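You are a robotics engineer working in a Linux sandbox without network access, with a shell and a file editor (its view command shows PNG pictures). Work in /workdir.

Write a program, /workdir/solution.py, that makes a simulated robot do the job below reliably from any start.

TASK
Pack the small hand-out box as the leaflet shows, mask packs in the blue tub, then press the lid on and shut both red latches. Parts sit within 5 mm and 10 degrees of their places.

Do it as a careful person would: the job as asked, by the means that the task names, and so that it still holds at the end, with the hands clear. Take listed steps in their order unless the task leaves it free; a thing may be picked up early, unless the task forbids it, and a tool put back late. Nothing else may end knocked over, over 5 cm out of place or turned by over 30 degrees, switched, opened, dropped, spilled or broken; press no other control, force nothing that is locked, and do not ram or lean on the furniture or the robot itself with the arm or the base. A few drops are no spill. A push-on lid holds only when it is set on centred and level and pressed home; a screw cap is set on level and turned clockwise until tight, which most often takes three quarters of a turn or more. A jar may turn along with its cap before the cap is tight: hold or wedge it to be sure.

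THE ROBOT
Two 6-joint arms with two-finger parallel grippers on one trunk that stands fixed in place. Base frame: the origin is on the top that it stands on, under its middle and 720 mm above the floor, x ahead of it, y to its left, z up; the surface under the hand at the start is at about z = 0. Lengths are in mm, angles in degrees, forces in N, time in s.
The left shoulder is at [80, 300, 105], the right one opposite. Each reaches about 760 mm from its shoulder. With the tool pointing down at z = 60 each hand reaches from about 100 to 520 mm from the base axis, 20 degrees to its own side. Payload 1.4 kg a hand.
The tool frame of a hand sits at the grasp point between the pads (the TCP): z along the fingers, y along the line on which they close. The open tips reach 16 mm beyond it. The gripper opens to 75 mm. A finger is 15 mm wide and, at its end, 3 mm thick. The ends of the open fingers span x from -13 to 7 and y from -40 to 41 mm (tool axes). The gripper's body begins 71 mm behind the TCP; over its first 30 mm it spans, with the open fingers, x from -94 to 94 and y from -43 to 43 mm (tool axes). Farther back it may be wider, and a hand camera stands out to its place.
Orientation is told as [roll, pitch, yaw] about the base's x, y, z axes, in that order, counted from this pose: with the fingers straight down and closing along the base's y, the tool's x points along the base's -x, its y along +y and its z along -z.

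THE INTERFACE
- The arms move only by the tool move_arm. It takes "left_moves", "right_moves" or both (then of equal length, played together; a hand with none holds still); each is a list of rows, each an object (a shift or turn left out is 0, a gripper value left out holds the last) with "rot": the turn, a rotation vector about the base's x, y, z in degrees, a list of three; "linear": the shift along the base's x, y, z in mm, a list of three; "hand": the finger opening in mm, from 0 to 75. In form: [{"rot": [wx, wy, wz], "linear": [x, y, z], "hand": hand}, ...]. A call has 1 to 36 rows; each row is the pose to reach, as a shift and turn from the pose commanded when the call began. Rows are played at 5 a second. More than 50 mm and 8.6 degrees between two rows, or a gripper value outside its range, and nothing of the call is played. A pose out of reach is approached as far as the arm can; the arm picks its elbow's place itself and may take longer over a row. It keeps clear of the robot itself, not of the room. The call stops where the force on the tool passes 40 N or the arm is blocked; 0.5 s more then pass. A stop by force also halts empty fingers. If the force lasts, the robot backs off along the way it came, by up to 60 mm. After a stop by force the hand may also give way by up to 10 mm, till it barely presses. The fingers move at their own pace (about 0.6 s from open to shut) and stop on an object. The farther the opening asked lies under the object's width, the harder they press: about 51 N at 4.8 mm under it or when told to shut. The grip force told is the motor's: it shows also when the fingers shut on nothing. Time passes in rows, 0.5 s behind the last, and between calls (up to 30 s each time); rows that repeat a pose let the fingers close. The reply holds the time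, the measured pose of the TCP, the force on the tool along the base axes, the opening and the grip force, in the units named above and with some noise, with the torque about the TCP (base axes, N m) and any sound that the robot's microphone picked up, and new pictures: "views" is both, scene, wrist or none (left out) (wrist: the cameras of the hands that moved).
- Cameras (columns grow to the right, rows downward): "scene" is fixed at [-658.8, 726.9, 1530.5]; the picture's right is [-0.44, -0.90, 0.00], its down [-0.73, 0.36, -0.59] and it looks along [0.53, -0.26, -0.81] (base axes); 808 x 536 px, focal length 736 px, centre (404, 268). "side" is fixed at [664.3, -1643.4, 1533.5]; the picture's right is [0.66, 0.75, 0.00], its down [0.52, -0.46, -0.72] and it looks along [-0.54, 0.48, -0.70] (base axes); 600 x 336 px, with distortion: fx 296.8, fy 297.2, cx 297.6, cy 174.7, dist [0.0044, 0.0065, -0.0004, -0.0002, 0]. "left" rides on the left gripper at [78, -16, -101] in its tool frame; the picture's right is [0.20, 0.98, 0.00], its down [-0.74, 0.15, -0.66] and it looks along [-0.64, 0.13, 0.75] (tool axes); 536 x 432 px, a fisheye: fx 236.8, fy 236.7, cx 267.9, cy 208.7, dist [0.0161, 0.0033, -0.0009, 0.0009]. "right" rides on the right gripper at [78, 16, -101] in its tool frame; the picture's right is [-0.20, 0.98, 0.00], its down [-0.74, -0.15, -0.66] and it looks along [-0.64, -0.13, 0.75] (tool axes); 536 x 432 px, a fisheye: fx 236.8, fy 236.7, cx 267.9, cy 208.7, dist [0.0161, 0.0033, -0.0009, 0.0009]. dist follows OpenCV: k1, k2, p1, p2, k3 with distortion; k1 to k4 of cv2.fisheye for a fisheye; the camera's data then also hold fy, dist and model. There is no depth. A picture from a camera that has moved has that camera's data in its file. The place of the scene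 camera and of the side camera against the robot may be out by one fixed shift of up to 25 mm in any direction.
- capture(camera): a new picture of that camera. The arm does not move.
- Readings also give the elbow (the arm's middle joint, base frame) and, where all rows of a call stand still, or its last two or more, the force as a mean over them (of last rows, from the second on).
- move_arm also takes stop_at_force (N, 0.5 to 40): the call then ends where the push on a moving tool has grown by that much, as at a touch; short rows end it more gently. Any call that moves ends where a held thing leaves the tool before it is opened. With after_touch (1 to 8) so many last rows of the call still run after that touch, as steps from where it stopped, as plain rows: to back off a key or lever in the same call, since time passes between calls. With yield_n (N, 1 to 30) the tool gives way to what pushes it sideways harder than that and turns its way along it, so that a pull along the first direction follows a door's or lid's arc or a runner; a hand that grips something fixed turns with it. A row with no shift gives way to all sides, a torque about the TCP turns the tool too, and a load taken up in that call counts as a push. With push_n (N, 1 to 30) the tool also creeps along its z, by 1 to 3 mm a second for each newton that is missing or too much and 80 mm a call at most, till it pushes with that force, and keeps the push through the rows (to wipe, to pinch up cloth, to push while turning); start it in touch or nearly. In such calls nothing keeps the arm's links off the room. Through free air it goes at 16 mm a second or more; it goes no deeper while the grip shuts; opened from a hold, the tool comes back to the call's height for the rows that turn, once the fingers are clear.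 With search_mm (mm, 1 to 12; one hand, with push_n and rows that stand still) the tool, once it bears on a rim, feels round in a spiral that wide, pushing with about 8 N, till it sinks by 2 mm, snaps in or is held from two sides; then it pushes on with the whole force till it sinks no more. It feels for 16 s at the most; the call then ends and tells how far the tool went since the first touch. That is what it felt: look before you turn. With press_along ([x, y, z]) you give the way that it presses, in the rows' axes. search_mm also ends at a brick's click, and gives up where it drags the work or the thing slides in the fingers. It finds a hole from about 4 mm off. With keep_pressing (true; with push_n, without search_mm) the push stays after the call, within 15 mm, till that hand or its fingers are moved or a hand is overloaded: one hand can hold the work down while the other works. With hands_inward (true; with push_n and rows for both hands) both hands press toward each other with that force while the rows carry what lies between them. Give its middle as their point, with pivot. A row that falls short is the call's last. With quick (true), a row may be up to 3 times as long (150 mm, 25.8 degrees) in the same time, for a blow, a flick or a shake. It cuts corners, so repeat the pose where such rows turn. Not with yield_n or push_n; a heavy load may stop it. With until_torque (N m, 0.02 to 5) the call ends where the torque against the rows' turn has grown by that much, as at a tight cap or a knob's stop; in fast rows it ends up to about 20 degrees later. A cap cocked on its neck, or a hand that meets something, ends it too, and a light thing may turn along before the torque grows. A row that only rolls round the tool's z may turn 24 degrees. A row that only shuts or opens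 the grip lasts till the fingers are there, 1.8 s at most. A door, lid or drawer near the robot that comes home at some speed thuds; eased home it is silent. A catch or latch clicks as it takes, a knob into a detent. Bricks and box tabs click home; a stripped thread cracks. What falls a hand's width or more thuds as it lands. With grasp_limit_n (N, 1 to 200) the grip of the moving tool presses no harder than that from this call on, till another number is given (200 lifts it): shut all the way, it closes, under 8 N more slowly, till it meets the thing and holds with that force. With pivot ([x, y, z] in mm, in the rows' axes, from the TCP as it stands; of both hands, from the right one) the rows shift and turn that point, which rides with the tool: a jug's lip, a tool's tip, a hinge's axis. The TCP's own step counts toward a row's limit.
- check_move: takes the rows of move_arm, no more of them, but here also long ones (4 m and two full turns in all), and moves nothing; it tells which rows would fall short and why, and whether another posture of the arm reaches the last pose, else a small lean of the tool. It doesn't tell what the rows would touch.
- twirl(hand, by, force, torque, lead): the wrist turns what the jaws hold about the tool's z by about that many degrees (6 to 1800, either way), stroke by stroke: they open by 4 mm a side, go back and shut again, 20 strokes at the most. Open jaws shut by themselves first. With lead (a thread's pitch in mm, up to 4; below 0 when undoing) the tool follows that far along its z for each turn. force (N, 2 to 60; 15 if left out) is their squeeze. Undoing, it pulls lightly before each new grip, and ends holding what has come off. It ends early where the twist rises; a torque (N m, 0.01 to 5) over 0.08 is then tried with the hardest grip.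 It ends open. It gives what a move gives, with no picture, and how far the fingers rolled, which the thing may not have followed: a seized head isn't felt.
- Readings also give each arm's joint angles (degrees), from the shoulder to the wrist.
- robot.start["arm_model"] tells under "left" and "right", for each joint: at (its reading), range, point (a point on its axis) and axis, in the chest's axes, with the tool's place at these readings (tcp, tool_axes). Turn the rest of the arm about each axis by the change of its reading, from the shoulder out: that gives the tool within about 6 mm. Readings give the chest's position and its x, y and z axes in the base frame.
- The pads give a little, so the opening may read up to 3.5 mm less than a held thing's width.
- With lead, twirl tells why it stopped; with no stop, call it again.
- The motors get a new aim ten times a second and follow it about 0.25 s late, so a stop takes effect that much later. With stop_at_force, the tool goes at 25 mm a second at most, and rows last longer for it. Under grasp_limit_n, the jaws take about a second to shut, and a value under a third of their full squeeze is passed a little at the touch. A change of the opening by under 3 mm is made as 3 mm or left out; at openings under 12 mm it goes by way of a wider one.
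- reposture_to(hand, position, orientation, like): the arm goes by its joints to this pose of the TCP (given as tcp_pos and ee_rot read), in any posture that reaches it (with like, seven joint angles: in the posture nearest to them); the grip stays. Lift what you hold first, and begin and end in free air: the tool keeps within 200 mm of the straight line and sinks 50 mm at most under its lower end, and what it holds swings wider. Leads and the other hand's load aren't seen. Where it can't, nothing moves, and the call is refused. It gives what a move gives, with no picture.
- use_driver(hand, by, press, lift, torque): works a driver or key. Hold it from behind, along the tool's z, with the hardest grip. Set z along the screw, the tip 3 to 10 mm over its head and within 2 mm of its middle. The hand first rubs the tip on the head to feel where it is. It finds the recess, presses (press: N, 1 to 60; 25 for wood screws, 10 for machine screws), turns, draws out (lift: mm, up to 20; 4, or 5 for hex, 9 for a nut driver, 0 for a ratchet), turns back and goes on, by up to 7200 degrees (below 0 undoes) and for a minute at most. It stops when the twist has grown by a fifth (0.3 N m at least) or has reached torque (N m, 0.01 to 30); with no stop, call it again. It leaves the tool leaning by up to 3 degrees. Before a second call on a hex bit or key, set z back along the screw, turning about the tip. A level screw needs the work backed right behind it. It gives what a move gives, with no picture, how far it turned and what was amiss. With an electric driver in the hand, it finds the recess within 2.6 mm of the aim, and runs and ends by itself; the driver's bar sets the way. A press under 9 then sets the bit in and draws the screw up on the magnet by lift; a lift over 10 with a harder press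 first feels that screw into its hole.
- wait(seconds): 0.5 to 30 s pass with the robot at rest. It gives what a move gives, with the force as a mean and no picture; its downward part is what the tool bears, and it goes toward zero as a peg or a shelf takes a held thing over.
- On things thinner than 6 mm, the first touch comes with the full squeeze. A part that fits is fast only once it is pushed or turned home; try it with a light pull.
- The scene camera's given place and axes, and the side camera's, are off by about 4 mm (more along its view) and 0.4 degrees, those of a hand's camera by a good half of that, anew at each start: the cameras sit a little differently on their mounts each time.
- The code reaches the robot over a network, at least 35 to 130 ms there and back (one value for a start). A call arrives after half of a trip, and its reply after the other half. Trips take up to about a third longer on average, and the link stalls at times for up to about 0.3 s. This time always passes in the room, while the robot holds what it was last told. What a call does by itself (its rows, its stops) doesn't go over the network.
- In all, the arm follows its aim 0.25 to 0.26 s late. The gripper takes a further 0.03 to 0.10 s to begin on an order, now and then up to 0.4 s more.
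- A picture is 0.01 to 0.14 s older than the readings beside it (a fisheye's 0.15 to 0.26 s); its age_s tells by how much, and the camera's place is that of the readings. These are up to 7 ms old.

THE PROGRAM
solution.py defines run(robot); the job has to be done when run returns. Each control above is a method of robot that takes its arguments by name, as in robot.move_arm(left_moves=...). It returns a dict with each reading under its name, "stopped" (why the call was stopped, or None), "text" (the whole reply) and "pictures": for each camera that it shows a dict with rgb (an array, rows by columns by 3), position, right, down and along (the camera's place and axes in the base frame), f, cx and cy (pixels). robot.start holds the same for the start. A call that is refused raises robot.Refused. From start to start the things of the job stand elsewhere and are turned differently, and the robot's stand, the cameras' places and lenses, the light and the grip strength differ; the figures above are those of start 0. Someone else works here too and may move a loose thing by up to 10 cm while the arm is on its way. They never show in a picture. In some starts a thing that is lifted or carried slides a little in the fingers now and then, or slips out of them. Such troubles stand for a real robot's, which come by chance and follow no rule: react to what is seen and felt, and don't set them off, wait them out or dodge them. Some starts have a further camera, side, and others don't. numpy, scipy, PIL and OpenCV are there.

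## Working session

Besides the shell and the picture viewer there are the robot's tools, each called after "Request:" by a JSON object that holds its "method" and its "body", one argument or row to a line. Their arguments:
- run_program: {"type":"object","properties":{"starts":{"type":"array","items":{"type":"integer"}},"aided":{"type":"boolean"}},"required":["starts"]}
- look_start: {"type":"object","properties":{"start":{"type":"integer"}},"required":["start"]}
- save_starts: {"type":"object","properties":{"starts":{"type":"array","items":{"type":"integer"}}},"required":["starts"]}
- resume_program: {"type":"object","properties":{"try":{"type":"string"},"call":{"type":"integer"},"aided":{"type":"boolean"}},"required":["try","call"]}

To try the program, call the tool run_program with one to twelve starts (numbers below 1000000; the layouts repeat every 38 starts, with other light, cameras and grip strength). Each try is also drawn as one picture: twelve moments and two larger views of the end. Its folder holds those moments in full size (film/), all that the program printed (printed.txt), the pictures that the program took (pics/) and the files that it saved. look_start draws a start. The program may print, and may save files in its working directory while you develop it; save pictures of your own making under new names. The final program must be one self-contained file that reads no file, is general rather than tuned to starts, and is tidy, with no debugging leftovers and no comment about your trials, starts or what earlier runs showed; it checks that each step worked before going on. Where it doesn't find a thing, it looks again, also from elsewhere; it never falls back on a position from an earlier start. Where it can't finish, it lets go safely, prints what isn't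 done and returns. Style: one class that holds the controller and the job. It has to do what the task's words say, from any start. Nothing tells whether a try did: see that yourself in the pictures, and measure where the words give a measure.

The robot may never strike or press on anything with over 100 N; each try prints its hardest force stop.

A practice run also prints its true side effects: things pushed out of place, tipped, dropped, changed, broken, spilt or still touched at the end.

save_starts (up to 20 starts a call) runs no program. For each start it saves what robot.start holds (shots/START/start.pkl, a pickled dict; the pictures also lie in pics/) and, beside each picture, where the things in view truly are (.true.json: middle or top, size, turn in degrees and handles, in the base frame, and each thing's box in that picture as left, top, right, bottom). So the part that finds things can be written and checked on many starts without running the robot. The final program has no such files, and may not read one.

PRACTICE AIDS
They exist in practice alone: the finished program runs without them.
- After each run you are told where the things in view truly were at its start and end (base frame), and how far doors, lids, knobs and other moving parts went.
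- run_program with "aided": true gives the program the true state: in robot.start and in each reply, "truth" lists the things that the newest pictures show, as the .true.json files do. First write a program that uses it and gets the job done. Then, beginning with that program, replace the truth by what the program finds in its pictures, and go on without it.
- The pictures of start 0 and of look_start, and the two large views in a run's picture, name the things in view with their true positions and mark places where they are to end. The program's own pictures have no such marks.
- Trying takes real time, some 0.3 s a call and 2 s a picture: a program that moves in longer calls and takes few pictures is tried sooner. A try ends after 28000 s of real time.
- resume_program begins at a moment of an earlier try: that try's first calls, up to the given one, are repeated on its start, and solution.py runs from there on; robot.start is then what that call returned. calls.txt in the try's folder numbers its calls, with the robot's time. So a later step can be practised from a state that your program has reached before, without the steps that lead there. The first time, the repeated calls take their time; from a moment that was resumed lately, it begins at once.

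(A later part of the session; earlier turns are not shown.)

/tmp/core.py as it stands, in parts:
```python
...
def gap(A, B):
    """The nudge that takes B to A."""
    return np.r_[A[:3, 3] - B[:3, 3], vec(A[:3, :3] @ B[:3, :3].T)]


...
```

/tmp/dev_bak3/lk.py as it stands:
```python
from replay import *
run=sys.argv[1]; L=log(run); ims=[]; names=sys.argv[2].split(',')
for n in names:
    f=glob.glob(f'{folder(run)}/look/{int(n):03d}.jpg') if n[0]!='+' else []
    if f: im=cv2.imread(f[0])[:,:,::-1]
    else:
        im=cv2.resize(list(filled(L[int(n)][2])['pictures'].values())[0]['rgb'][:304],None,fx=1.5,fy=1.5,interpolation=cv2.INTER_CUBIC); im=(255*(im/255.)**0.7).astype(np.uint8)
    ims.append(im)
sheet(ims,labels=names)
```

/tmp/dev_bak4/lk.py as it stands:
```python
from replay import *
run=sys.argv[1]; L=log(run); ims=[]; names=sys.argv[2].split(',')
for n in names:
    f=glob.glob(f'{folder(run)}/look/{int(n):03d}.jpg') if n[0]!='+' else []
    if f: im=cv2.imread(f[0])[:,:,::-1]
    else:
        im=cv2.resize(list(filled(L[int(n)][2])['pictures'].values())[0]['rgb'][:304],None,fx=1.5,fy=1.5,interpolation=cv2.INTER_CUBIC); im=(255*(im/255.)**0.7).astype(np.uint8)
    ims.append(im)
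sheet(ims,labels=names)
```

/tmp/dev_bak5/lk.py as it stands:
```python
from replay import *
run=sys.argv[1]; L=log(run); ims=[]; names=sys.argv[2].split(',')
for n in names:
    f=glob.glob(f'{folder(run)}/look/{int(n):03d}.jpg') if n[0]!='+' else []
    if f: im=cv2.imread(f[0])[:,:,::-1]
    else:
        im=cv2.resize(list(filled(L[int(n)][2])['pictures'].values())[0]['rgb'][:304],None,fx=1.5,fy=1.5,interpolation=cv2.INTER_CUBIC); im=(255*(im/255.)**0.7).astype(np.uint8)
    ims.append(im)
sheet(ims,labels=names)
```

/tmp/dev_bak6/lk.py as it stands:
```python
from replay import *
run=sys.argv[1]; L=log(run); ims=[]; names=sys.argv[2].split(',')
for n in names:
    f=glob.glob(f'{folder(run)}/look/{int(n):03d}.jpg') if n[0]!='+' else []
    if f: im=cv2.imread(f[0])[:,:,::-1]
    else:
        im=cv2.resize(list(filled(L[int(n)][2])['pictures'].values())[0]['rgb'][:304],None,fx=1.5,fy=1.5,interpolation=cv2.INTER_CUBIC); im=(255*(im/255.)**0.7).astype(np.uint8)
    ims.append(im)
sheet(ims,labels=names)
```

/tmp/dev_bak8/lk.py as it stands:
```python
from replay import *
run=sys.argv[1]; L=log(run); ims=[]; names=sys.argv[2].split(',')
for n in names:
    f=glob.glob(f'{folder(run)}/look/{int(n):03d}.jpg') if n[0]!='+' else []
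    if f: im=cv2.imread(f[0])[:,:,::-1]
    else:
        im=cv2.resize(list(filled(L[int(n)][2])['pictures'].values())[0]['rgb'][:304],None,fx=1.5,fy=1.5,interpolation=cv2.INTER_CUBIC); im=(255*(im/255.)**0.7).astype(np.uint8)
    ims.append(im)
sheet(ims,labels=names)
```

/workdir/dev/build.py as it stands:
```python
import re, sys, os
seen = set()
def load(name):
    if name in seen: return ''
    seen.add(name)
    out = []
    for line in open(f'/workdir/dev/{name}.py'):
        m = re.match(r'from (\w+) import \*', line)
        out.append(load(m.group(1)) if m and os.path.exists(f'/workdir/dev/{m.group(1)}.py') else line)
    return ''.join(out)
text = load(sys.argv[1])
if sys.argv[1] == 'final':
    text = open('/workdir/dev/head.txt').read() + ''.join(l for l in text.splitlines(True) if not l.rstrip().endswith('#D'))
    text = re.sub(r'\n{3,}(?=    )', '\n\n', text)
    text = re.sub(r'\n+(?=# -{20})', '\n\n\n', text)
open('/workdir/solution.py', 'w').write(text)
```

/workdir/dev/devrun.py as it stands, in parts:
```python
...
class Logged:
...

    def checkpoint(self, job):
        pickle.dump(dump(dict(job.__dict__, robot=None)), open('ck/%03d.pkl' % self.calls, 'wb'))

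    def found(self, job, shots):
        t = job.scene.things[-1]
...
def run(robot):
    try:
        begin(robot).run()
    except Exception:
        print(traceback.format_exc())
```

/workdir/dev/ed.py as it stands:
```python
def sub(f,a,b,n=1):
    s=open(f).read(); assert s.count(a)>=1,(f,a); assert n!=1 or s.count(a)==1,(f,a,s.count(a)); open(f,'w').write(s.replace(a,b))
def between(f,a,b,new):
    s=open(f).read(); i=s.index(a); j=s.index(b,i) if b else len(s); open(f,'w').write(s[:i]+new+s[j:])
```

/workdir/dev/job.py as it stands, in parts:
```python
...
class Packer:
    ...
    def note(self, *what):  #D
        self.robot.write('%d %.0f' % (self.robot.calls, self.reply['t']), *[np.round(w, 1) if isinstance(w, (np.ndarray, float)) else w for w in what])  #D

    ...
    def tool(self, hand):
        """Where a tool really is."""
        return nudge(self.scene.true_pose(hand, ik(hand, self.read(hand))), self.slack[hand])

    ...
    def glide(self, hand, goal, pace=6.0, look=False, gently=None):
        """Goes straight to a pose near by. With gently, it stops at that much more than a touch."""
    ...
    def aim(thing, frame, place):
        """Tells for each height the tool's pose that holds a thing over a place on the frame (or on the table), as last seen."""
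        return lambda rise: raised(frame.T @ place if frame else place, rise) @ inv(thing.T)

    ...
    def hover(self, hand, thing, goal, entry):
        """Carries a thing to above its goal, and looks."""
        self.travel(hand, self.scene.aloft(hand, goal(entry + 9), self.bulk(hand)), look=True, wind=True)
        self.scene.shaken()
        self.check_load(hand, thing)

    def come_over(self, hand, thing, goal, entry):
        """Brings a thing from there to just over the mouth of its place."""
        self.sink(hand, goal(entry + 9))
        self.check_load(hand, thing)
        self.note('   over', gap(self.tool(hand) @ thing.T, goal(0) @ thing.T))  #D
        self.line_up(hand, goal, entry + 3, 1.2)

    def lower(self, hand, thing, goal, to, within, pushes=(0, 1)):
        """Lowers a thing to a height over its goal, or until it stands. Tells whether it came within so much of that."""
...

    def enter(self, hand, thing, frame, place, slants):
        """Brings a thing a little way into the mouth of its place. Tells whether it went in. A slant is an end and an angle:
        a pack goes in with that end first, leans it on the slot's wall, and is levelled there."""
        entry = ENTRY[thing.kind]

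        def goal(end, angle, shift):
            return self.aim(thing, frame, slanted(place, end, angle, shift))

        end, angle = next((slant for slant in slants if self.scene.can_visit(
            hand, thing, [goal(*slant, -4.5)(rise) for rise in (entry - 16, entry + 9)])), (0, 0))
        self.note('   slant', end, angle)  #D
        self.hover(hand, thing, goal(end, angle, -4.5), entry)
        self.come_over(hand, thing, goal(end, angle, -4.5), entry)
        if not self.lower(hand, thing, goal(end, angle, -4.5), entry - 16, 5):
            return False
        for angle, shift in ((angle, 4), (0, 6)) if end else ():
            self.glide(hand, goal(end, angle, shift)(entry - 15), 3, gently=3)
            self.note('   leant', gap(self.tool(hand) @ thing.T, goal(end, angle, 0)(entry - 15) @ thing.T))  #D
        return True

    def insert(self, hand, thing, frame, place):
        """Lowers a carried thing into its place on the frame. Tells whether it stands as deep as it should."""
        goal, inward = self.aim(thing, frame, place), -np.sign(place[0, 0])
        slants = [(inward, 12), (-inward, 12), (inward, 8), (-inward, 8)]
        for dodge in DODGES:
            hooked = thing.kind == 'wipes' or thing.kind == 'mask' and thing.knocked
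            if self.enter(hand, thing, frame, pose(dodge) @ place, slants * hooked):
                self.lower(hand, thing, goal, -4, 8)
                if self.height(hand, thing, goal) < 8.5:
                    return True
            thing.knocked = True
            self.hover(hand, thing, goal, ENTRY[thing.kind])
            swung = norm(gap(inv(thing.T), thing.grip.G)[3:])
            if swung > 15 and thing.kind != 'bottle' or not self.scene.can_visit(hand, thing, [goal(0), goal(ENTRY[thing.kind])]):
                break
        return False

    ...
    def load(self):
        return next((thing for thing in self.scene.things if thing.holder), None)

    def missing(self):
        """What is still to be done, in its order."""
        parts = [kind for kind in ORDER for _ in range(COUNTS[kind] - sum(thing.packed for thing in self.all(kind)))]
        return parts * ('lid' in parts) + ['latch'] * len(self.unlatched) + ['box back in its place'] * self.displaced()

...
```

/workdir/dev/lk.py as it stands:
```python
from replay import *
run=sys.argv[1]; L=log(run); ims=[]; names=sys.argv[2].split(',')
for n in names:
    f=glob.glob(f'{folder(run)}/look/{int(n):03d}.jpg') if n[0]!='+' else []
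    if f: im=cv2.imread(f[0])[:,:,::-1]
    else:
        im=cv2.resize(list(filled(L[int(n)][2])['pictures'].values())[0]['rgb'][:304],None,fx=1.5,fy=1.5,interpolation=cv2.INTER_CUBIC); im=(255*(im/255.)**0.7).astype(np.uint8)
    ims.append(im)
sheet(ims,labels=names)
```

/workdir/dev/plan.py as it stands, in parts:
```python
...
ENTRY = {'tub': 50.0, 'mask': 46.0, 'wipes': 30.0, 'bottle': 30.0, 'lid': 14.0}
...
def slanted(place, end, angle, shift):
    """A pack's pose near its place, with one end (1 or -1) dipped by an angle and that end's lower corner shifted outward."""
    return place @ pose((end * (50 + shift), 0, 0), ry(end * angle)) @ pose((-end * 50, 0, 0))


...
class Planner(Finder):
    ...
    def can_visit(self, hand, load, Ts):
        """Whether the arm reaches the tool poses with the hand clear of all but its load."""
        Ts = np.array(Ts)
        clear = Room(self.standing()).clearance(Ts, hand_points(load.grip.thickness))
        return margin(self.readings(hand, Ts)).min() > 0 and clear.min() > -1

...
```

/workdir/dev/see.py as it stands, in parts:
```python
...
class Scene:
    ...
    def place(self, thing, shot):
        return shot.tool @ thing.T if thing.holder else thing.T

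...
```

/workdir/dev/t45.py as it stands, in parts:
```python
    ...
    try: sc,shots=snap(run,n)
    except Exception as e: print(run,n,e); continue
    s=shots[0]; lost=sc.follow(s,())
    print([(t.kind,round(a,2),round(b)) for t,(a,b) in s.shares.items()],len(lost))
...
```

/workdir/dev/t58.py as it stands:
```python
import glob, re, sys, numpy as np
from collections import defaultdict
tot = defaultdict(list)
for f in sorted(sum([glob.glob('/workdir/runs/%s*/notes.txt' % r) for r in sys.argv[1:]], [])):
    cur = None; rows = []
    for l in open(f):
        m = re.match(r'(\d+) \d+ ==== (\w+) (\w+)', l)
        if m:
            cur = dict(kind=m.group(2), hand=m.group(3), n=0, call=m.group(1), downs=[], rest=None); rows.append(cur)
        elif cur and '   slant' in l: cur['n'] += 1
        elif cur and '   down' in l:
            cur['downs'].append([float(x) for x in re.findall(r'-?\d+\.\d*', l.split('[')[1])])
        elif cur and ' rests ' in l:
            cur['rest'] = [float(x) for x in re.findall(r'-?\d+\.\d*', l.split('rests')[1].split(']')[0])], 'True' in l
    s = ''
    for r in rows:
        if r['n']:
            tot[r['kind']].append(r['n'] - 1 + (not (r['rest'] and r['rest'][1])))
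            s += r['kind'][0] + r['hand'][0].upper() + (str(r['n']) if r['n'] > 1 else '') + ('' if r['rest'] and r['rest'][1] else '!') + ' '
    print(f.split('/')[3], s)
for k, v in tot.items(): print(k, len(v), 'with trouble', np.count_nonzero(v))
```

```bash
cd /workdir/dev; awk '$1>=156 && $1<=206' ../runs/036_start124/notes.txt | grep -v -E "stops so far| line " | cut -c1-175 | sed 's/the force on the tool changed by as much as was asked//' ; python3 lk.py 036_start124 163,172,174,202
```

```text
156 495 look [-0.   0.1  0.2 -0.1  0.1  0. ] bo0.86/270 wi0.52/61 
156 495 rests [-0.8 -1.1  0.3] 1.3 True ([31, -20, -10], 0.98, 49)
156 495 ==== wipes right 3.4 lean 0 at [-17.   0.  47.] [ 375.2 -313.9] -> [33.3 68.   4. ] 
157 502 look [-0.1 -0.1 -0.  -0.  -0.  -0. ]  
158 505 look [-0.2  0.  -0.1 -0.  -0.   0. ] bo0.58/64 
158 505    over [-0.4  0.6  0.2 -0.4 -0.4 -0.3]
160 511    at [-0.7 -2.2 -0.3 -0.1  0.2 -0.2]
161 512 grip 20.5 31.8
161 512    slant -1.0 12
162 520 look [ 0.  -0.2 -0.1  0.1 -0.  -0. ] bo0.85/208 wi*0.77/43 
162 520    in hand [ 4.4 -0.5  4.5  0.2  2.8 -0.2] 20.5 SLID
163 523 look [ 0.  0.  0. -0.  0. -0.] bo0.71/257 wi*0.81/43 
163 523    in hand [ 0.2 -0.2 -0.2  0.1  0.  -0. ] 20.5 
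163 523    over [-0.7  3.2 37.6 -0.3 -0.3  0.6]
167 532    down 14.0 [ 1.2 -0.3 15.   0.3  0.1 -0.2]
168 534    leant [ 1.4  0.8 -1.5  0.7 -0.2 -0.4]
169 536    leant [-0.5 -4.   4.5  1.1 -0.4  0.1]
170 538 stop stopped in row 5 (right hand): ; [ 0.1 -4.6 22.7  1.  -0.3  0.1] [0.1, 0.2, 1.3]
170 538    down -4 [ 0.1 -3.2 18.8  1.  -0.3  0.1]
171 540 stop stopped in row 5 (right hand): ; [ 0.3 -4.3 22.5  1.2 -0.5  0.1] [1.6, 0.7, 1.1]
171 540    down -4 [ 0.5 -2.7 18.6  1.2 -0.4  0.1]
172 543 look [-0.  -0.3 -0.2  0.1 -0.  -0. ] bo0.86/183 wi*0.72/43 
172 543    in hand [ 0.5  0.1  0.5 -0.   0.3  0.1] 20.5 
172 543    slant -1.0 12
173 546 look [-0.  0.  0.  0. -0. -0.] bo0.83/150 wi0.59/47 wi*0.72/43 
173 546    in hand [ 0.  -0.1 -0.   0.1 -0.3  0.1] 20.5 
174 552 look [-0.  0.  0. -0.  0. -0.] bo0.71/286 wi*0.84/43 
174 552    in hand [-0.2 -0.3  0.3  0.3 -0.3 -0. ] 20.5 
174 552    over [ 1.  -0.4 36.3  0.1 -0.1 -0.5]
176 557    down 14.0 [-0.6  0.5 13.3 -0.   0.2  0. ]
177 559    leant [ 0.3  2.5 -1.4  1.1  0.3  0.3]
178 561    leant [-0.1 -5.6  4.3  0.8 -0.3  0.2]
179 563 stop stopped in row 5 (right hand): ; [ 0.2 -6.4 23.3  0.8 -0.5  0.1] [1.7, 0.9, 2.2]
179 563    down -4 [ 0.2 -5.3 19.4  0.8 -0.4  0.2]
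180 564 stop stopped in row 5 (right hand): ; [ 0.8 -5.4 23.7  0.8 -0.5  0. ] [-5.1, -5.3, -3.1]
180 564    down -4 [ 0.9 -4.3 19.8  0.8 -0.4  0.1]
181 568 look [ 0.  -0.2 -0.1  0.1  0.  -0. ] bo0.86/184 wi*0.83/45 
181 568    in hand [ 5.2  1.7 -4.4 -1.2  6.1  0.6] 20.5 SLID
181 568    slant -1.0 12
182 572 look [-0.1  0.1 -0.   0.  -0.  -0. ] bo0.82/140 wi0.55/43 wi*0.77/47 
182 572    in hand [ 0.5  0.1 -0.7 -0.   0.1  0.1] 20.5 
183 577 look [ 0.   0.1  0.  -0.1  0.  -0. ] bo0.61/289 wi*0.95/42 
183 577    in hand [-2.4 -2.   3.9  1.4 -1.9 -0.3] 20.5 SLID
183 577    over [ 1.5  4.4 39.6  1.7 -1.3 -0.9]
188 589    down 14.0 [ 1.2 -0.6 12.9  0.1 -0.  -0. ]
189 591    leant [ 2.5  2.3  0.7  1.  -0.4 -0.1]
190 593    leant [ 0.1 -3.5  5.   1.2 -0.7  0.1]
191 595 stop stopped in row 5 (right hand): ; [ 1.5 -4.9 22.5  1.2 -0.9  0.2] [-2.5, -2.3, -1.5]
191 595    down -4 [ 2.  -3.4 18.7  1.2 -0.9  0.2]
192 596 stop stopped in row 6 (right hand): ; [ 1.1 -4.  22.1  1.  -0.7  0.3] [-4.6, -5.3, -1.8]
192 596    down -4 [ 1.4 -2.7 18.2  1.  -0.7  0.4]
193 600 look [-0.  -0.2 -0.1  0.1 -0.  -0. ] bo0.87/177 wi*0.68/45 
193 600    in hand [ 2.1  0.2  0.7 -0.2  1.9 -0.1] 20.5 
193 600    slant -1.0 12
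194 603 look [-0.1  0.1 -0.  -0.  -0.  -0. ] bo0.84/158 wi0.56/46 wi*0.73/43 
194 603    in hand [ 0.1 -0.2  0.1  0.1  0.  -0. ] 20.5 
195 609 look [-0.   0.1  0.  -0.   0.   0. ] bo0.63/261 wi*0.82/44 
195 609    in hand [ 0.   0.  -0.3 -0.   0.4  0. ] 20.5 
195 609    over [-0.7  0.3 43.5 -0.2  0.3 -0. ]
197 614    down 14.0 [-1.   0.1 14.1  0.2 -0.1  0. ]
198 616    leant [ 1.   0.9  1.4  1.3  0.1 -0.1]
199 619    leant [ 0.2 -4.6  2.4  0.3 -0.1  0.1]
200 620 stop stopped in row 5 (right hand): ; [-1.  -1.8 21.6  0.4 -0.2  0.2] [-3.2, -4.2, -1.8]
200 620    down -4 [-1.2 -1.2 17.7  0.4 -0.2  0.2]
201 622 stop stopped in row 5 (right hand): ; [-0.6 -1.5 20.   0.5 -0.4  0.1] [0.6, 0.4, 1.8]
201 622    down -4 [-0.4 -0.8 16.1  0.5 -0.4  0.1]
202 625 look [ 0.  -0.2 -0.1  0.1 -0.  -0. ] bo0.88/180 wi*0.75/47 
202 625    in hand [ 1.  -0.1 -0.   0.   1.3 -0. ] 20.5 
202 625 SETBACK a wipes would not go in
205 638 stop stopped in row 12 (right hand):  [ 3.6  0.4 15.   0.6 -1.4 -0.3] [-4.7, -4.5, -2.5]
205 638    down -4 [ 4.7  1.  11.2  0.6 -1.4 -0.2]
206 639 stop stopped in row 5 (right hand): ; [ 4.1  1.5 15.2  0.6 -0.8 -0.3] [-5.8, -4.9, -1.9]
206 639    down -4 [ 4.7  2.1 11.3  0.6 -0.8 -0.3]
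```

View /workdir/v/a.png

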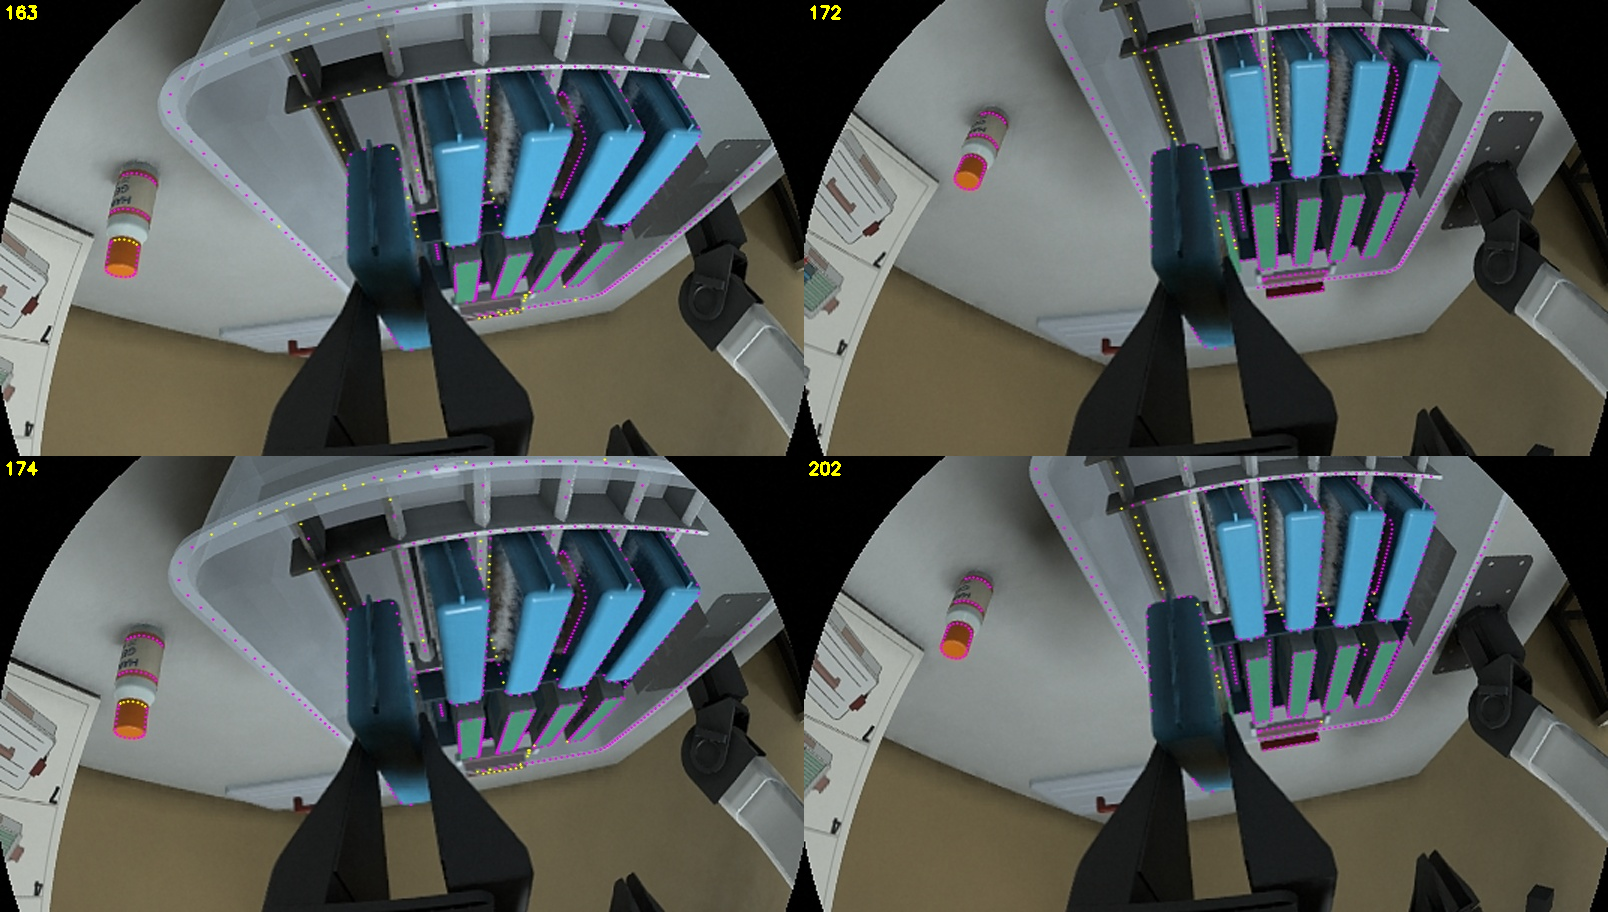

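```bash
cd /workdir/dev; cat > e.py <<'EOF'
from ed import *
between('job.py', '    def enter(self, hand, thing, frame, place, slants):', '    def insert(self', '''    def enter(self, hand, thing, frame, place, slants):
        """Brings a thing into the mouth of its place. Tells whether it went in. A slant is an end and an angle:
        a pack goes in with that end first, and slides down the slot's wall with it until the other end is in too."""
        entry = ENTRY[thing.kind]

        def goal(end, angle, shift):
            return self.aim(thing, frame, slanted(place, end, angle, shift))

        def inside(angle):
            return entry - 14 - 100 * np.sin(np.radians(angle))

        end, angle = next(((end, angle) for end, angle in slants if self.scene.can_visit(
            hand, thing, [goal(end, angle, -2)(rise) for rise in (inside(angle), entry + 9)])), (0, 0))
        self.note('   slant', end, angle)  #D
        self.hover(hand, thing, goal(end, angle, -4.5), entry)
        self.come_over(hand, thing, goal(end, angle, -4.5), entry)
        entered = self.lower(hand, thing, goal(end, angle, -4.5), entry - 16, 5)
        if entered and end:
            self.glide(hand, goal(end, angle, 5)(entry - 16), 3, gently=3)
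            self.note('   leant', gap(self.tool(hand) @ thing.T, goal(end, angle, 0)(entry - 16) @ thing.T))  #D
            return self.lower(hand, thing, goal(end, angle, 4), inside(angle), 6)
        return entered

''')
sub('job.py', "slants = [(inward, 12), (-inward, 12), (inward, 8), (-inward, 8)]", "slants = [(inward, 9), (-inward, 9), (inward, 7), (-inward, 7)]")
sub('devrun.py', "    def checkpoint(self, job):\n", "    def checkpoint(self, job):\n        if self.calls > 20 and job.missing()[:1] == [json.load(open('/workdir/dev/conf.json')).get('stop')]:\n            raise RuntimeError('stop')\n")
sub('devrun.py', "    except Exception:\n        print(traceback.format_exc())", "    except Exception as e:\n        print('stop' if str(e) == 'stop' else traceback.format_exc())")
EOF
cat ed.py; PYTHONPATH=. python3 e.py; sed -n '/def enter/,/def seat/p' job.py | tail -22; echo '{"minutes":45,"stop":"bottle"}' > conf.json; python3 build.py devrun
```

```text
def sub(f,a,b,n=1):
    s=open(f).read(); assert s.count(a)>=1,(f,a); assert n!=1 or s.count(a)==1,(f,a,s.count(a)); open(f,'w').write(s.replace(a,b))
def between(f,a,b,new):
    s=open(f).read(); i=s.index(a); j=s.index(b,i) if b else len(s); open(f,'w').write(s[:i]+new+s[j:])
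            self.note('   leant', gap(self.tool(hand) @ thing.T, goal(end, angle, 0)(entry - 16) @ thing.T))  #D
            return self.lower(hand, thing, goal(end, angle, 4), inside(angle), 6)
        return entered

    def insert(self, hand, thing, frame, place):
        """Lowers a carried thing into its place on the frame. Tells whether it stands as deep as it should."""
        goal, inward = self.aim(thing, frame, place), -np.sign(place[0, 0])
        slants = [(inward, 9), (-inward, 9), (inward, 7), (-inward, 7)]
        for dodge in DODGES:
            hooked = thing.kind == 'wipes' or thing.kind == 'mask' and thing.knocked
            if self.enter(hand, thing, frame, pose(dodge) @ place, slants * hooked):
                self.lower(hand, thing, goal, -4, 8)
                if self.height(hand, thing, goal) < 8.5:
                    return True
            thing.knocked = True
            self.hover(hand, thing, goal, ENTRY[thing.kind])
            swung = norm(gap(inv(thing.T), thing.grip.G)[3:])
            if swung > 15 and thing.kind != 'bottle' or not self.scene.can_visit(hand, thing, [goal(0), goal(ENTRY[thing.kind])]):
                break
        return False

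    def seat(self, hand, lid, box, place):
```

Request:
{"method": "run_program", "body": {
  "starts": [119,124,125,126,129]
}}

```text
start 119: the program ran to its end; ended at 538 s after 172 calls; force stops 0; side effects: none; picture: runs/037_start119/film.png
truly, at the start (base frame, mm): hand-out box middle [243.0, -66.0, 38.0], turned 11.0 degrees; mask tub middle [556.0, -68.0, 22.0], turned 177.0 degrees; face mask pack middle [425.0, 134.0, 28.0], turned -5.0 degrees; pocket wipes pack middle [483.0, -449.0, 28.0], turned -74.0 degrees; pocket gel bottle middle [351.0, -424.0, 33.0], turned 8.0 degrees; face mask pack middle [384.0, 217.0, 28.0], turned 15.0 degrees; pocket wipes pack middle [430.0, -301.0, 28.0], turned 89.0 degrees; pocket gel bottle middle [234.0, -310.0, 33.0], turned 47.0 degrees; face mask pack middle [219.0, 186.0, 28.0], turned 147.0 degrees; pocket wipes pack middle [343.0, -294.0, 28.0], turned -63.0 degrees; pocket gel bottle middle [457.0, -621.0, 33.0], turned 73.0 degrees; face mask pack middle [432.0, 391.0, 28.0], turned 64.0 degrees; pocket wipes pack middle [221.0, -457.0, 28.0], turned -118.0 degrees; pocket gel bottle middle [512.0, -299.0, 33.0], turned 127.0 degrees; face mask pack middle [175.0, 309.0, 28.0], turned 64.0 degrees; pocket wipes pack middle [250.0, -653.0, 28.0], turned -165.0 degrees
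truly, at the end (base frame, mm): hand-out box middle [242.0, -66.0, 38.0], turned 11.0 degrees; mask tub middle [164.0, -80.0, 26.0], turned 12.0 degrees; face mask pack middle [166.0, -80.0, 36.0], turned 12.0 degrees; pocket wipes pack middle [262.0, 8.0, 32.0], turned 10.0 degrees; pocket gel bottle middle [351.0, -424.0, 33.0], turned 8.0 degrees; face mask pack middle [152.0, -13.0, 36.0], turned 12.0 degrees; pocket wipes pack middle [286.0, -126.0, 32.0], turned 11.0 degrees; pocket gel bottle middle [234.0, -310.0, 33.0], turned 47.0 degrees; face mask pack middle [157.0, -46.0, 36.0], turned -168.0 degrees; pocket wipes pack middle [279.0, -92.0, 32.0], turned 12.0 degrees; pocket gel bottle middle [457.0, -621.0, 33.0], turned 73.0 degrees; face mask pack middle [170.0, -112.0, 36.0], turned 12.0 degrees; pocket wipes pack middle [275.0, -59.0, 32.0], turned 11.0 degrees; pocket gel bottle middle [512.0, -299.0, 33.0], turned 127.0 degrees; face mask pack middle [180.0, -146.0, 36.0], turned 11.0 degrees; pocket wipes pack middle [269.0, -26.0, 32.0], turned -170.0 degrees
stop

start 124: the program ran to its end; ended at 568 s after 180 calls; force stops 0; side effects: none; picture: runs/037_start124/film.png
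truly, at the start (base frame, mm): hand-out box middle [282.0, 183.0, 38.0], turned -96.0 degrees; mask tub middle [539.0, 280.0, 22.0], turned -12.0 degrees; face mask pack middle [330.0, 425.0, 28.0], turned 55.0 degrees; pocket wipes pack middle [191.0, -30.0, 28.0], turned 166.0 degrees; pocket gel bottle middle [487.0, 98.0, 33.0], turned -96.0 degrees; face mask pack middle [160.0, 410.0, 28.0], turned -18.0 degrees; pocket wipes pack middle [438.0, -82.0, 28.0], turned 87.0 degrees; pocket gel bottle middle [190.0, -209.0, 33.0], turned -116.0 degrees; face mask pack middle [246.0, 499.0, 28.0], turned 88.0 degrees; pocket wipes pack middle [374.0, -313.0, 28.0], turned 102.0 degrees; pocket gel bottle middle [184.0, -270.0, 33.0], turned -74.0 degrees; face mask pack middle [234.0, 625.0, 28.0], turned 173.0 degrees; pocket wipes pack middle [496.0, -220.0, 28.0], turned -49.0 degrees; pocket gel bottle middle [202.0, -108.0, 33.0], turned 30.0 degrees; face mask pack middle [361.0, 630.0, 28.0], turned 38.0 degrees; pocket wipes pack middle [322.0, -93.0, 28.0], turned -4.0 degrees
truly, at the end (base frame, mm): hand-out box middle [283.0, 186.0, 38.0], turned -96.0 degrees; mask tub middle [290.0, 268.0, 26.0], turned 85.0 degrees; face mask pack middle [323.0, 264.0, 36.0], turned -95.0 degrees; pocket wipes pack middle [245.0, 158.0, 32.0], turned 84.0 degrees; pocket gel bottle middle [487.0, 98.0, 33.0], turned -96.0 degrees; face mask pack middle [255.0, 270.0, 36.0], turned -95.0 degrees; pocket wipes pack middle [211.0, 161.0, 32.0], turned 83.0 degrees; pocket gel bottle middle [190.0, -209.0, 33.0], turned -116.0 degrees; face mask pack middle [289.0, 268.0, 36.0], turned -95.0 degrees; pocket wipes pack middle [347.0, 148.0, 32.0], turned -95.0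 degrees; pocket gel bottle middle [184.0, -270.0, 33.0], turned -74.0 degrees; face mask pack middle [357.0, 262.0, 36.0], turned -95.0 degrees; pocket wipes pack middle [314.0, 151.0, 32.0], turned 84.0 degrees; pocket gel bottle middle [202.0, -108.0, 33.0], turned 30.0 degrees; face mask pack middle [221.0, 273.0, 36.0], turned -95.0 degrees; pocket wipes pack middle [280.0, 155.0, 32.0], turned 84.0 degrees
stop

start 125: the program ran to its end; ended at 530 s after 167 calls; force stops 0; side effects: none; picture: runs/037_start125/film.png
truly, at the start (base frame, mm): hand-out box middle [288.0, 146.0, 38.0], turned -85.0 degrees; mask tub middle [529.0, 270.0, 22.0], turned 11.0 degrees; face mask pack middle [167.0, 421.0, 28.0], turned 9.0 degrees; pocket wipes pack middle [394.0, -347.0, 28.0], turned -31.0 degrees; pocket gel bottle middle [530.0, 27.0, 33.0], turned -65.0 degrees; face mask pack middle [338.0, 735.0, 28.0], turned -160.0 degrees; pocket wipes pack middle [384.0, -107.0, 28.0], turned -20.0 degrees; pocket gel bottle middle [413.0, -187.0, 33.0], turned 84.0 degrees; face mask pack middle [240.0, 552.0, 28.0], turned 4.0 degrees; pocket wipes pack middle [148.0, -209.0, 28.0], turned -60.0 degrees; pocket gel bottle middle [478.0, 95.0, 33.0], turned -179.0 degrees; face mask pack middle [302.0, 601.0, 28.0], turned -7.0 degrees; pocket wipes pack middle [333.0, -209.0, 28.0], turned -178.0 degrees; pocket gel bottle middle [532.0, 86.0, 33.0], turned -97.0 degrees; face mask pack middle [312.0, 667.0, 28.0], turned 7.0 degrees; pocket wipes pack middle [504.0, -211.0, 28.0], turned 64.0 degrees
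truly, at the end (base frame, mm): hand-out box middle [288.0, 145.0, 38.0], turned -85.0 degrees; mask tub middle [279.0, 223.0, 26.0], turned 96.0 degrees; face mask pack middle [278.0, 223.0, 36.0], turned -84.0 degrees; pocket wipes pack middle [224.0, 107.0, 32.0], turned 95.0 degrees; pocket gel bottle middle [530.0, 27.0, 33.0], turned -65.0 degrees; face mask pack middle [211.0, 215.0, 36.0], turned 96.0 degrees; pocket wipes pack middle [291.0, 113.0, 32.0], turned 96.0 degrees; pocket gel bottle middle [413.0, -187.0, 33.0], turned 84.0 degrees; face mask pack middle [244.0, 220.0, 36.0], turned -84.0 degrees; pocket wipes pack middle [325.0, 114.0, 32.0], turned -85.0 degrees; pocket gel bottle middle [478.0, 95.0, 33.0], turned -179.0 degrees; face mask pack middle [312.0, 227.0, 36.0], turned -84.0 degrees; pocket wipes pack middle [257.0, 109.0, 32.0], turned -85.0 degrees; pocket gel bottle middle [532.0, 86.0, 33.0], turned -97.0 degrees; face mask pack middle [346.0, 230.0, 36.0], turned -84.0 degrees; pocket wipes pack middle [359.0, 118.0, 32.0], turned 96.0 degrees
stop

start 126: the program ran to its end; ended at 567 s after 181 calls; force stops 0; side effects: none; picture: runs/037_start126/film.png
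truly, at the start (base frame, mm): hand-out box middle [295.0, 112.0, 38.0], turned -80.0 degrees; mask tub middle [628.0, 137.0, 22.0], turned 126.0 degrees; face mask pack middle [482.0, 173.0, 28.0], turned 101.0 degrees; pocket wipes pack middle [161.0, -257.0, 28.0], turned 126.0 degrees; pocket gel bottle middle [504.0, -296.0, 33.0], turned -6.0 degrees; face mask pack middle [383.0, 624.0, 28.0], turned 70.0 degrees; pocket wipes pack middle [380.0, -153.0, 28.0], turned 67.0 degrees; pocket gel bottle middle [337.0, -340.0, 33.0], turned -8.0 degrees; face mask pack middle [281.0, 365.0, 28.0], turned 175.0 degrees; pocket wipes pack middle [487.0, -197.0, 28.0], turned -55.0 degrees; pocket gel bottle middle [472.0, 33.0, 33.0], turned -121.0 degrees; face mask pack middle [413.0, 427.0, 28.0], turned -75.0 degrees; pocket wipes pack middle [266.0, -154.0, 28.0], turned 71.0 degrees; pocket gel bottle middle [243.0, -324.0, 33.0], turned -110.0 degrees; face mask pack middle [264.0, 438.0, 28.0], turned -35.0 degrees; pocket wipes pack middle [399.0, -435.0, 28.0], turned 49.0 degrees
truly, at the end (base frame, mm): hand-out box middle [297.0, 105.0, 38.0], turned -81.0 degrees; mask tub middle [281.0, 184.0, 26.0], turned -81.0 degrees; face mask pack middle [347.0, 195.0, 36.0], turned 99.0 degrees; pocket wipes pack middle [369.0, 84.0, 32.0], turned 100.0 degrees; pocket gel bottle middle [504.0, -296.0, 33.0], turned -6.0 degrees; face mask pack middle [315.0, 189.0, 36.0], turned -81.0 degrees; pocket wipes pack middle [235.0, 64.0, 32.0], turned 98.0 degrees; pocket gel bottle middle [337.0, -340.0, 33.0], turned -8.0 degrees; face mask pack middle [247.0, 177.0, 36.0], turned 99.0 degrees; pocket wipes pack middle [334.0, 77.0, 32.0], turned 99.0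 degrees; pocket gel bottle middle [472.0, 33.0, 33.0], turned -121.0 degrees; face mask pack middle [213.0, 174.0, 36.0], turned 99.0 degrees; pocket wipes pack middle [268.0, 68.0, 32.0], turned 99.0 degrees; pocket gel bottle middle [243.0, -324.0, 33.0], turned -110.0 degrees; face mask pack middle [281.0, 183.0, 36.0], turned -81.0 degrees; pocket wipes pack middle [303.0, 73.0, 32.0], turned 99.0 degrees
stop

start 129: the program ran to its end; ended at 642 s after 203 calls; force stops 0; side effects: none; picture: runs/037_start129/film.png
truly, at the start (base frame, mm): hand-out box middle [297.0, 171.0, 38.0], turned -94.0 degrees; mask tub middle [585.0, 365.0, 22.0], turned 94.0 degrees; face mask pack middle [205.0, 659.0, 28.0], turned 15.0 degrees; pocket wipes pack middle [218.0, -106.0, 28.0], turned -140.0 degrees; pocket gel bottle middle [147.0, -239.0, 33.0], turned 61.0 degrees; face mask pack middle [349.0, 447.0, 28.0], turned -8.0 degrees; pocket wipes pack middle [488.0, -2.0, 28.0], turned -127.0 degrees; pocket gel bottle middle [571.0, 165.0, 33.0], turned 147.0 degrees; face mask pack middle [232.0, 402.0, 28.0], turned -44.0 degrees; pocket wipes pack middle [331.0, -163.0, 28.0], turned 8.0 degrees; pocket gel bottle middle [491.0, 138.0, 33.0], turned 81.0 degrees; face mask pack middle [380.0, 391.0, 28.0], turned -8.0 degrees; pocket wipes pack middle [227.0, -357.0, 28.0], turned 174.0 degrees; pocket gel bottle middle [326.0, -97.0, 33.0], turned -84.0 degrees; face mask pack middle [255.0, 573.0, 28.0], turned 121.0 degrees; pocket wipes pack middle [344.0, -337.0, 28.0], turned 32.0 degrees
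truly, at the end (base frame, mm): hand-out box middle [296.0, 172.0, 38.0], turned -94.0 degrees; mask tub middle [299.0, 253.0, 26.0], turned 85.0 degrees; face mask pack middle [230.0, 260.0, 36.0], turned -95.0 degrees; pocket wipes pack middle [259.0, 143.0, 32.0], turned -95.0 degrees; pocket gel bottle middle [147.0, -239.0, 33.0], turned 61.0 degrees; face mask pack middle [298.0, 252.0, 36.0], turned -95.0 degrees; pocket wipes pack middle [326.0, 137.0, 32.0], turned -94.0 degrees; pocket gel bottle middle [571.0, 165.0, 33.0], turned 147.0 degrees; face mask pack middle [366.0, 245.0, 36.0], turned -95.0 degrees; pocket wipes pack middle [294.0, 138.0, 32.0], turned 85.0 degrees; pocket gel bottle middle [491.0, 138.0, 33.0], turned 81.0 degrees; face mask pack middle [332.0, 250.0, 36.0], turned -95.0 degrees; pocket wipes pack middle [362.0, 136.0, 32.0], turned -94.0 degrees; pocket gel bottle middle [326.0, -97.0, 33.0], turned -84.0 degrees; face mask pack middle [265.0, 256.0, 36.0], turned -95.0 degrees; pocket wipes pack middle [227.0, 146.0, 32.0], turned 85.0 degrees
stop
```

```bash
cd /workdir/dev; python3 t58.py 037; python3 t60.py bad 037; echo; python3 t60.py ok 037
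```

```text
037_start119 tR mL mL mL mL mR wR wR wR wR wR 
037_start124 tL mL mL mL mL mL wL wR wR wR2 wR 
037_start125 tL mL mL mL mL mL wR wR wR wL wR 
037_start126 tL mL mL mL mL mL wR wR wR wR wL 
037_start129 tL mL mL mL mL mL wL wR2 wR wR wL 
tub 5 with trouble 0
mask 25 with trouble 0
wipes 25 with trouble 2
124 143 r 0. 34. -1.0 9  | d(0 -0.6 15 p0 y0.2) l(3 -0.3 -0 p0 y0.0) d(-3 1.1 3 p1 y0.2) d4(-6 1.1 13 p8 y0.4)
129 122 r 0. 0. -1.0 9  | d(1 -1.5 15 p-0 y0.2) l(3 -0.3 -0 p0 y0.1) d(-4 1.3 2 p1 y0.4) d4(-6 2.0 13 p9 y0.7)
129 159 r 0. 34. -1.0 9 ASKEW | d(-1 0.3 15 p0 y0.2) l(2 1.0 -3 p0 y-0.1) d(-3 0.9 3 p1 y-0.0) d4(0 -0.8 -1 p0 y0.1)

119 104 r 0. -34. -1.0 9 ok | d(1 -0.4 14 p-0 y0.2) l(-4 -1.0 -2 p0 y0.3) d(1 0.4 3 p-0 y0.2) d4(-4 -0.5 4 p-5 y-0.3)
119 119 r 0. 0. -1.0 9 ok | d(-0 -1.2 14 p-0 y0.1) l(-4 0.2 -2 p0 y0.6) d(1 0.4 3 p-1 y0.0) d4(-2 -0.4 -0 p-2 y-0.4)
119 134 r 0. 34. -1.0 9 ok | d(-0 -1.0 16 p-0 y-0.4) l(-3 -0.6 -2 p-0 y0.1) d(2 -0.3 2 p-0 y0.0) d4(-1 -0.6 -2 p-1 y-0.4)
119 148 r 0. -68. -1.0 9 ok | d(-0 -0.1 16 p-0 y-0.1) l(-3 -0.5 -1 p-0 y0.1) d(2 0.7 3 p-1 y0.1) d4(-3 0.2 4 p-5 y-0.5)
119 162 r 0. 68. -1.0 9 ok | d(-0 -0.4 16 p-0 y0.2) l(-3 1.3 -2 p-0 y-0.1) d(3 -0.6 2 p-1 y-0.4) d4(-1 -0.6 0 p-2 y-0.4)
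124 99 l 0. -34. -1.0 9 ok | d(2 -0.4 14 p-0 y-0.1) l(-1 1.1 -0 p-1 y0.6) d(1 0.2 2 p-1 y0.2) d4(-3 -0.5 5 p-6 y-0.4)
124 115 r 0. 0. -1.0 9 ok | d(-0 -0.3 18 p0 y0.3) l(2 0.1 -3 p1 y0.3) d(-3 0.8 5 p1 y0.2) d4(-2 1.2 -1 p1 y0.0)
124 129 r 0. -68. -1.0 9 ok | d(-1 0.3 15 p0 y-0.2) l(0 0.3 0 p1 y-0.3) d(-4 0.8 6 p1 y-0.2) d4(-1 -0.9 -3 p0 y0.2)
124 152 r 0. 34. -1.0 9 ok | d(-1 0.6 18 p0 y-0.2) l(1 -0.7 -2 p1 y-0.1) d(-4 0.0 5 p1 y0.2) d4(-3 -0.2 -1 p1 y0.5)
124 167 r -17. 68. -1.0 9 ok | d(2 -0.1 14 p-0 y-0.3) l(2 0.2 1 p0 y-0.4) d(-3 2.8 6 p1 y-0.1) d(-4 2.2 1 p1 y0.3)
125 99 r 0. -34. -1.0 9 ok | d(-1 -0.1 15 p0 y0.4) l(2 0.1 -0 p1 y-0.2) d(-4 -0.3 5 p1 y0.1) d4(-1 1.3 1 p1 y0.4)
125 113 r 0. -68. -1.0 9 ok | d(0 0.1 15 p0 y0.2) l(1 0.6 -2 p0 y-0.2) d(-4 0.1 3 p1 y-0.1) d4(-1 0.8 1 p1 y0.8)
125 127 r 0. 0. -1.0 9 ok | d(-1 0.6 17 p0 y0.2) l(1 1.0 -2 p1 y-0.1) d(-4 2.2 5 p1 y0.0) d4(-2 1.1 -3 p1 y0.7)
125 142 l 0. 34. -1.0 9 ok | d(1 -1.2 14 p-0 y-0.3) l(-2 0.6 -1 p-0 y0.1) d(3 1.9 3 p-1 y-0.1) d4(-1 1.4 -2 p-1 y-0.4)
125 157 r -17. 68. -1.0 9 ok | d(1 -0.7 12 p-0 y-0.2) l(2 1.4 -0 p0 y-0.6) d(-3 1.1 4 p1 y0.4) d4(-0 0.7 -1 p0 y0.8)
126 112 r 0. -34. -1.0 9 ok | d(1 -0.5 16 p0 y-0.0) l(2 0.0 -2 p1 y-0.0) d(-3 -0.0 2 p1 y0.2) d4(-0 0.7 -2 p0 y1.1)
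126 126 r 0. -68. -1.0 9 ok | d(0 -1.2 15 p0 y0.1) l(2 0.8 0 p0 y-0.7) d(-3 0.7 1 p1 y-0.4) d4(-1 0.3 -1 p1 y0.9)
126 140 r 0. 0. -1.0 9 ok | d(0 -1.6 14 p-0 y0.1) l(2 -0.4 0 p1 y-0.4) d(-4 0.3 2 p1 y0.1) d4(0 1.7 -2 p0 y0.8)
126 154 r 0. 34. -1.0 9 ok | d(-0 0.5 18 p0 y0.2) l(2 1.0 -3 p0 y-0.4) d(-3 1.1 1 p1 y-0.0) d4(0 -0.7 -1 p0 y0.6)
126 169 l 0. 68. 1.0 9 ok | d(0 0.2 16 p0 y-0.2) l(-2 -0.9 -2 p1 y-0.0) d(-5 -1.2 2 p1 y0.3) d4(2 0.2 5 p6 y0.5)
129 105 l 0. -34. -1.0 9 ok | d(-1 0.9 15 p-0 y0.1) l(-3 -1.0 -2 p0 y-0.0) d(2 0.4 2 p-1 y-0.1) d4(-3 0.3 5 p-6 y-0.4)
129 131 r 0. 0. -1.0 9 ok | d(-0 0.3 15 p-0 y-0.1) l(-1 -0.6 2 p1 y-0.0) d(-5 0.6 6 p2 y0.2) d4(0 1.2 -2 p0 y0.3)
129 145 r 0. -68. -1.0 9 ok | d(1 0.2 14 p0 y-0.1) l(2 1.2 -0 p0 y-0.5) d(-3 1.1 3 p1 y-0.3) d4(-1 -0.9 -0 p1 y0.3)
129 194 l 0. 68. -1.0 9 ok | d(1 1.6 15 p-0 y-0.2) l(-2 0.1 -2 p-1 y0.4) d(3 -0.6 3 p-1 y-0.1) d4(-2 0.7 -2 p0 y-0.4)
```

```bash
cd /workdir/runs; show(){ awk -v a=$2 -v b=$3 '$1>=a && $1<=b' $1/notes.txt | grep -v -E "stops so far| line |   over" | sed 's/the force on the tool changed by as much as was asked//' | cut -c1-150; echo; }; show 037_start124 146 152; show 037_start129 126 131; show 037_start129 163 196;  show 037_start119 109 114; cd ../dev; python3 lk.py 037_start129 169,+169
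```

```text
147 477    down 14.0 [-0.6 -0.2 15.   0.1 -0.3  0.2]
148 479    leant [-0.6 -2.7 -0.2  0.3  0.1 -0. ]
149 481    down 0.4 [ 1.4  2.9  3.3  0.9 -0.1  0.2]
150 483 stop stopped in row 6 (right hand): ; [ 1.5 -1.9 18.7  7.9 -1.   0.5] [2.6, 4.2, 5.5]
150 483    down -4 [ 1.7  5.9 13.4  7.9 -0.8  0.4]
151 485 stop stopped in row 4 (right hand): ; [ 1.1 -1.  19.3  7.4 -0.7  0.6] [3.3, 3.6, 4.4]
151 485    down -4 [ 1.1  6.4 14.   7.4 -0.5  0.4]
152 488 look [-0.  -0.1  0.1  0.  -0.  -0. ] bo0.76/201 wi*0.69/51 
152 488    in hand [-0.5  0.2  0.6 -0.2 -0.8  0.1] 20.5 
152 488    slant -1.0 9

126 402    down 14.0 [-1.6 -0.7 15.1 -0.1  0.3  0.2]
127 404    leant [-0.5 -2.6 -0.3  0.1  0.2  0.1]
128 406    down 0.4 [ 1.6  3.4  2.1  1.  -0.6  0.4]
129 408 stop stopped in row 5 (right hand): ; [ 1.2 -2.1 15.9  8.7 -1.8  0.7] [2.4, 3.9, 3.6]
129 408    down -4 [ 2.5  6.  13.   8.7 -1.8  0.7]
130 409 stop stopped in row 4 (right hand): ; [ 1.3 -0.2 16.7  7.9 -1.5  0.8] [3.1, 4.5, 4.6]
130 409    down -4 [ 2.4  7.1 13.6  7.9 -1.5  0.8]
131 413 look [-0.  -0.   0.3 -0.1  0.   0. ] bo0.72/231 wi*0.92/38 
131 413    in hand [-2.6 -1.3  3.2  1.1 -3.1 -0.4] 20.6 SLID
131 413    slant -1.0 9

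164 511    down 14.0 [ 0.4  1.  14.6  0.3 -0.   0.2]
165 513    leant [ 0.8 -1.9 -3.2  0.1 -0.2 -0.1]
166 515    down 0.4 [ 1.1  2.9  2.9  0.8 -0.5 -0. ]
167 518 stop stopped in row 9 (right hand): ; [-0.7 -0.5  2.9  0.4  0.1  0.1] [-0.6, -1.2, 0.3]
167 518    down -4 [-0.8 -0.2 -1.1  0.3  0.1  0.1]
169 521 look [-0.  -0.   0.1 -0.  -0.  -0. ] bo0.82/272 wi0.53/66 
169 521 rests [-1.   0.5  0.3] 0.9 True ([32, -27, -14], 0.96, 49)
171 530 look [-0.1  0.1  0.2 -0.   0.  -0. ] ma0.54/30 ma0.55/28 ma0.52/29 
172 535 look [-0.  -0.1 -0.   0.  -0.   0. ] bo0.83/128 
172 535 spot lid [(0.68, 0.72, 1056), (0.66, 0.72, 1085), (0.63, 0.71, 1086), (0.47, 0.72, 1029)] [582.9 570.3  21.5]
173 542 look [0. 0. 0. 0. 0. 0.]  
174 546 look [ 0. -0. -0.  0. -0.  0.] tu0.37/17 
176 553 look [ 0.  -0.1 -0.1  0.  -0.  -0. ]  
176 553 spot close lid 3 [(0.68, 0.62, 4785), (0.63, 0.62, 4794), (0.44, 0.62, 4529), (0.38, 0.62, 4774)]
176 FOUND lid [581.2 568.4  17.5] [-0.0, 0.0, 1.0] 2 []
176 553 ==== wipes right 3.8 lean 0 at [ 0.  0. 47.] [ 225.4 -355.5] -> [170. -85.   0.] 
178 567 look [ 0.   0.1 -0.1 -0.  -0.   0. ]  
179 570 look [ 0.  0. -0.  0. -0.  0.]  
181 575    at [-1.1 -0.   0.4  0.  -0.1  0.2]
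182 576 grip 20.6 28.2
183 583 look [ 0.  0. -0.  0. -0. -0.] bo0.87/135 wi0.54/23 wi*0.53/38 
183 583    in hand [-0.2  0.3  0.3 -0.2 -0.1  0.1] 20.6 
184 588 look [ 0.1 -0.  -0.2  0.  -0.  -0. ] bo0.75/120 wi*0.59/35 
184 588    in hand [-1.1 -0.9  0.7  0.7 -0.8 -0.1] 20.6 
186 593 stop stopped in row 8 (right hand): ; [ 0.4 -1.   3.6 -0.3  0.   0.4] [-1.0, -3.6, -1.6]
186 593    down -4 [ 0.4 -1.2 -0.4 -0.3  0.   0.4]
188 596 look [-0.  -0.2 -0.   0.1  0.   0. ] bo0.89/126 wi0.53/29 
188 596 rests [ -58.5 -232.4   -4. ] 35.2 False ([14], 0.72, 45)
188 596 ==== wipes left 2.3 lean 0 at [ 0.  0. 47.] [169.2 -86. ] -> [33.3 68.   4. ] 
190 608 look [ 0.   0.  -0.1 -0.  -0.  -0. ] bo0.85/162 
191 611 look [-0.1 -0.1  0.   0.  -0.   0. ] bo0.84/152 
193 616    at [-0.7  0.1  2.  -0.3 -0.   0.2]
194 618 grip 20.6 27.7
194 618    slant -1.0 9
195 622 look [ 0.  -0.1  0.   0.  -0.   0. ] bo0.83/165 tu0.56/47 ma0.54/15 ma0.59/20 wi*0.96/34 
195 622    in hand [ 0.2 -0.1  1.7  0.1  0.1 -0. ] 20.6 
196 626 look [-0.  0.  0. -0. -0. -0.] bo0.84/146 ma0.49/18 wi*0.89/34 
196 626    in hand [-0.1  0.1  0.3 -0.1  0.   0.1] 20.6 

109 357    down 14.0 [ 0.8 -0.3 14.3 -0.3 -0.1  0.2]
110 359    leant [-3.6 -1.8 -1.8 -0.2 -0.   0.3]
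111 361    down 0.4 [ 1.3  0.7  2.6  0.2 -0.3  0.2]
112 363 stop stopped in row 6 (right hand): ; [-7.8 -2.   7.2  0.9 -4.9 -0.3] [3.8, 2.6, 1.1]
112 363    down -4 [-3.6 -1.3  3.7  0.9 -4.9 -0.3]
114 367 look [-0.1 -0.  -0.1  0.  -0.1  0. ] bo0.86/243 tu0.58/41 
114 367 rests [-1.6  0.4 -0. ] 0.8 True ([13, -20, -11], 0.65, 50)
114 367 ==== wipes right 2.2 lean 0 at [ 0.  0. 47.] [ 225.9 -455.9] -> [33.3  0.   4. ] 
```

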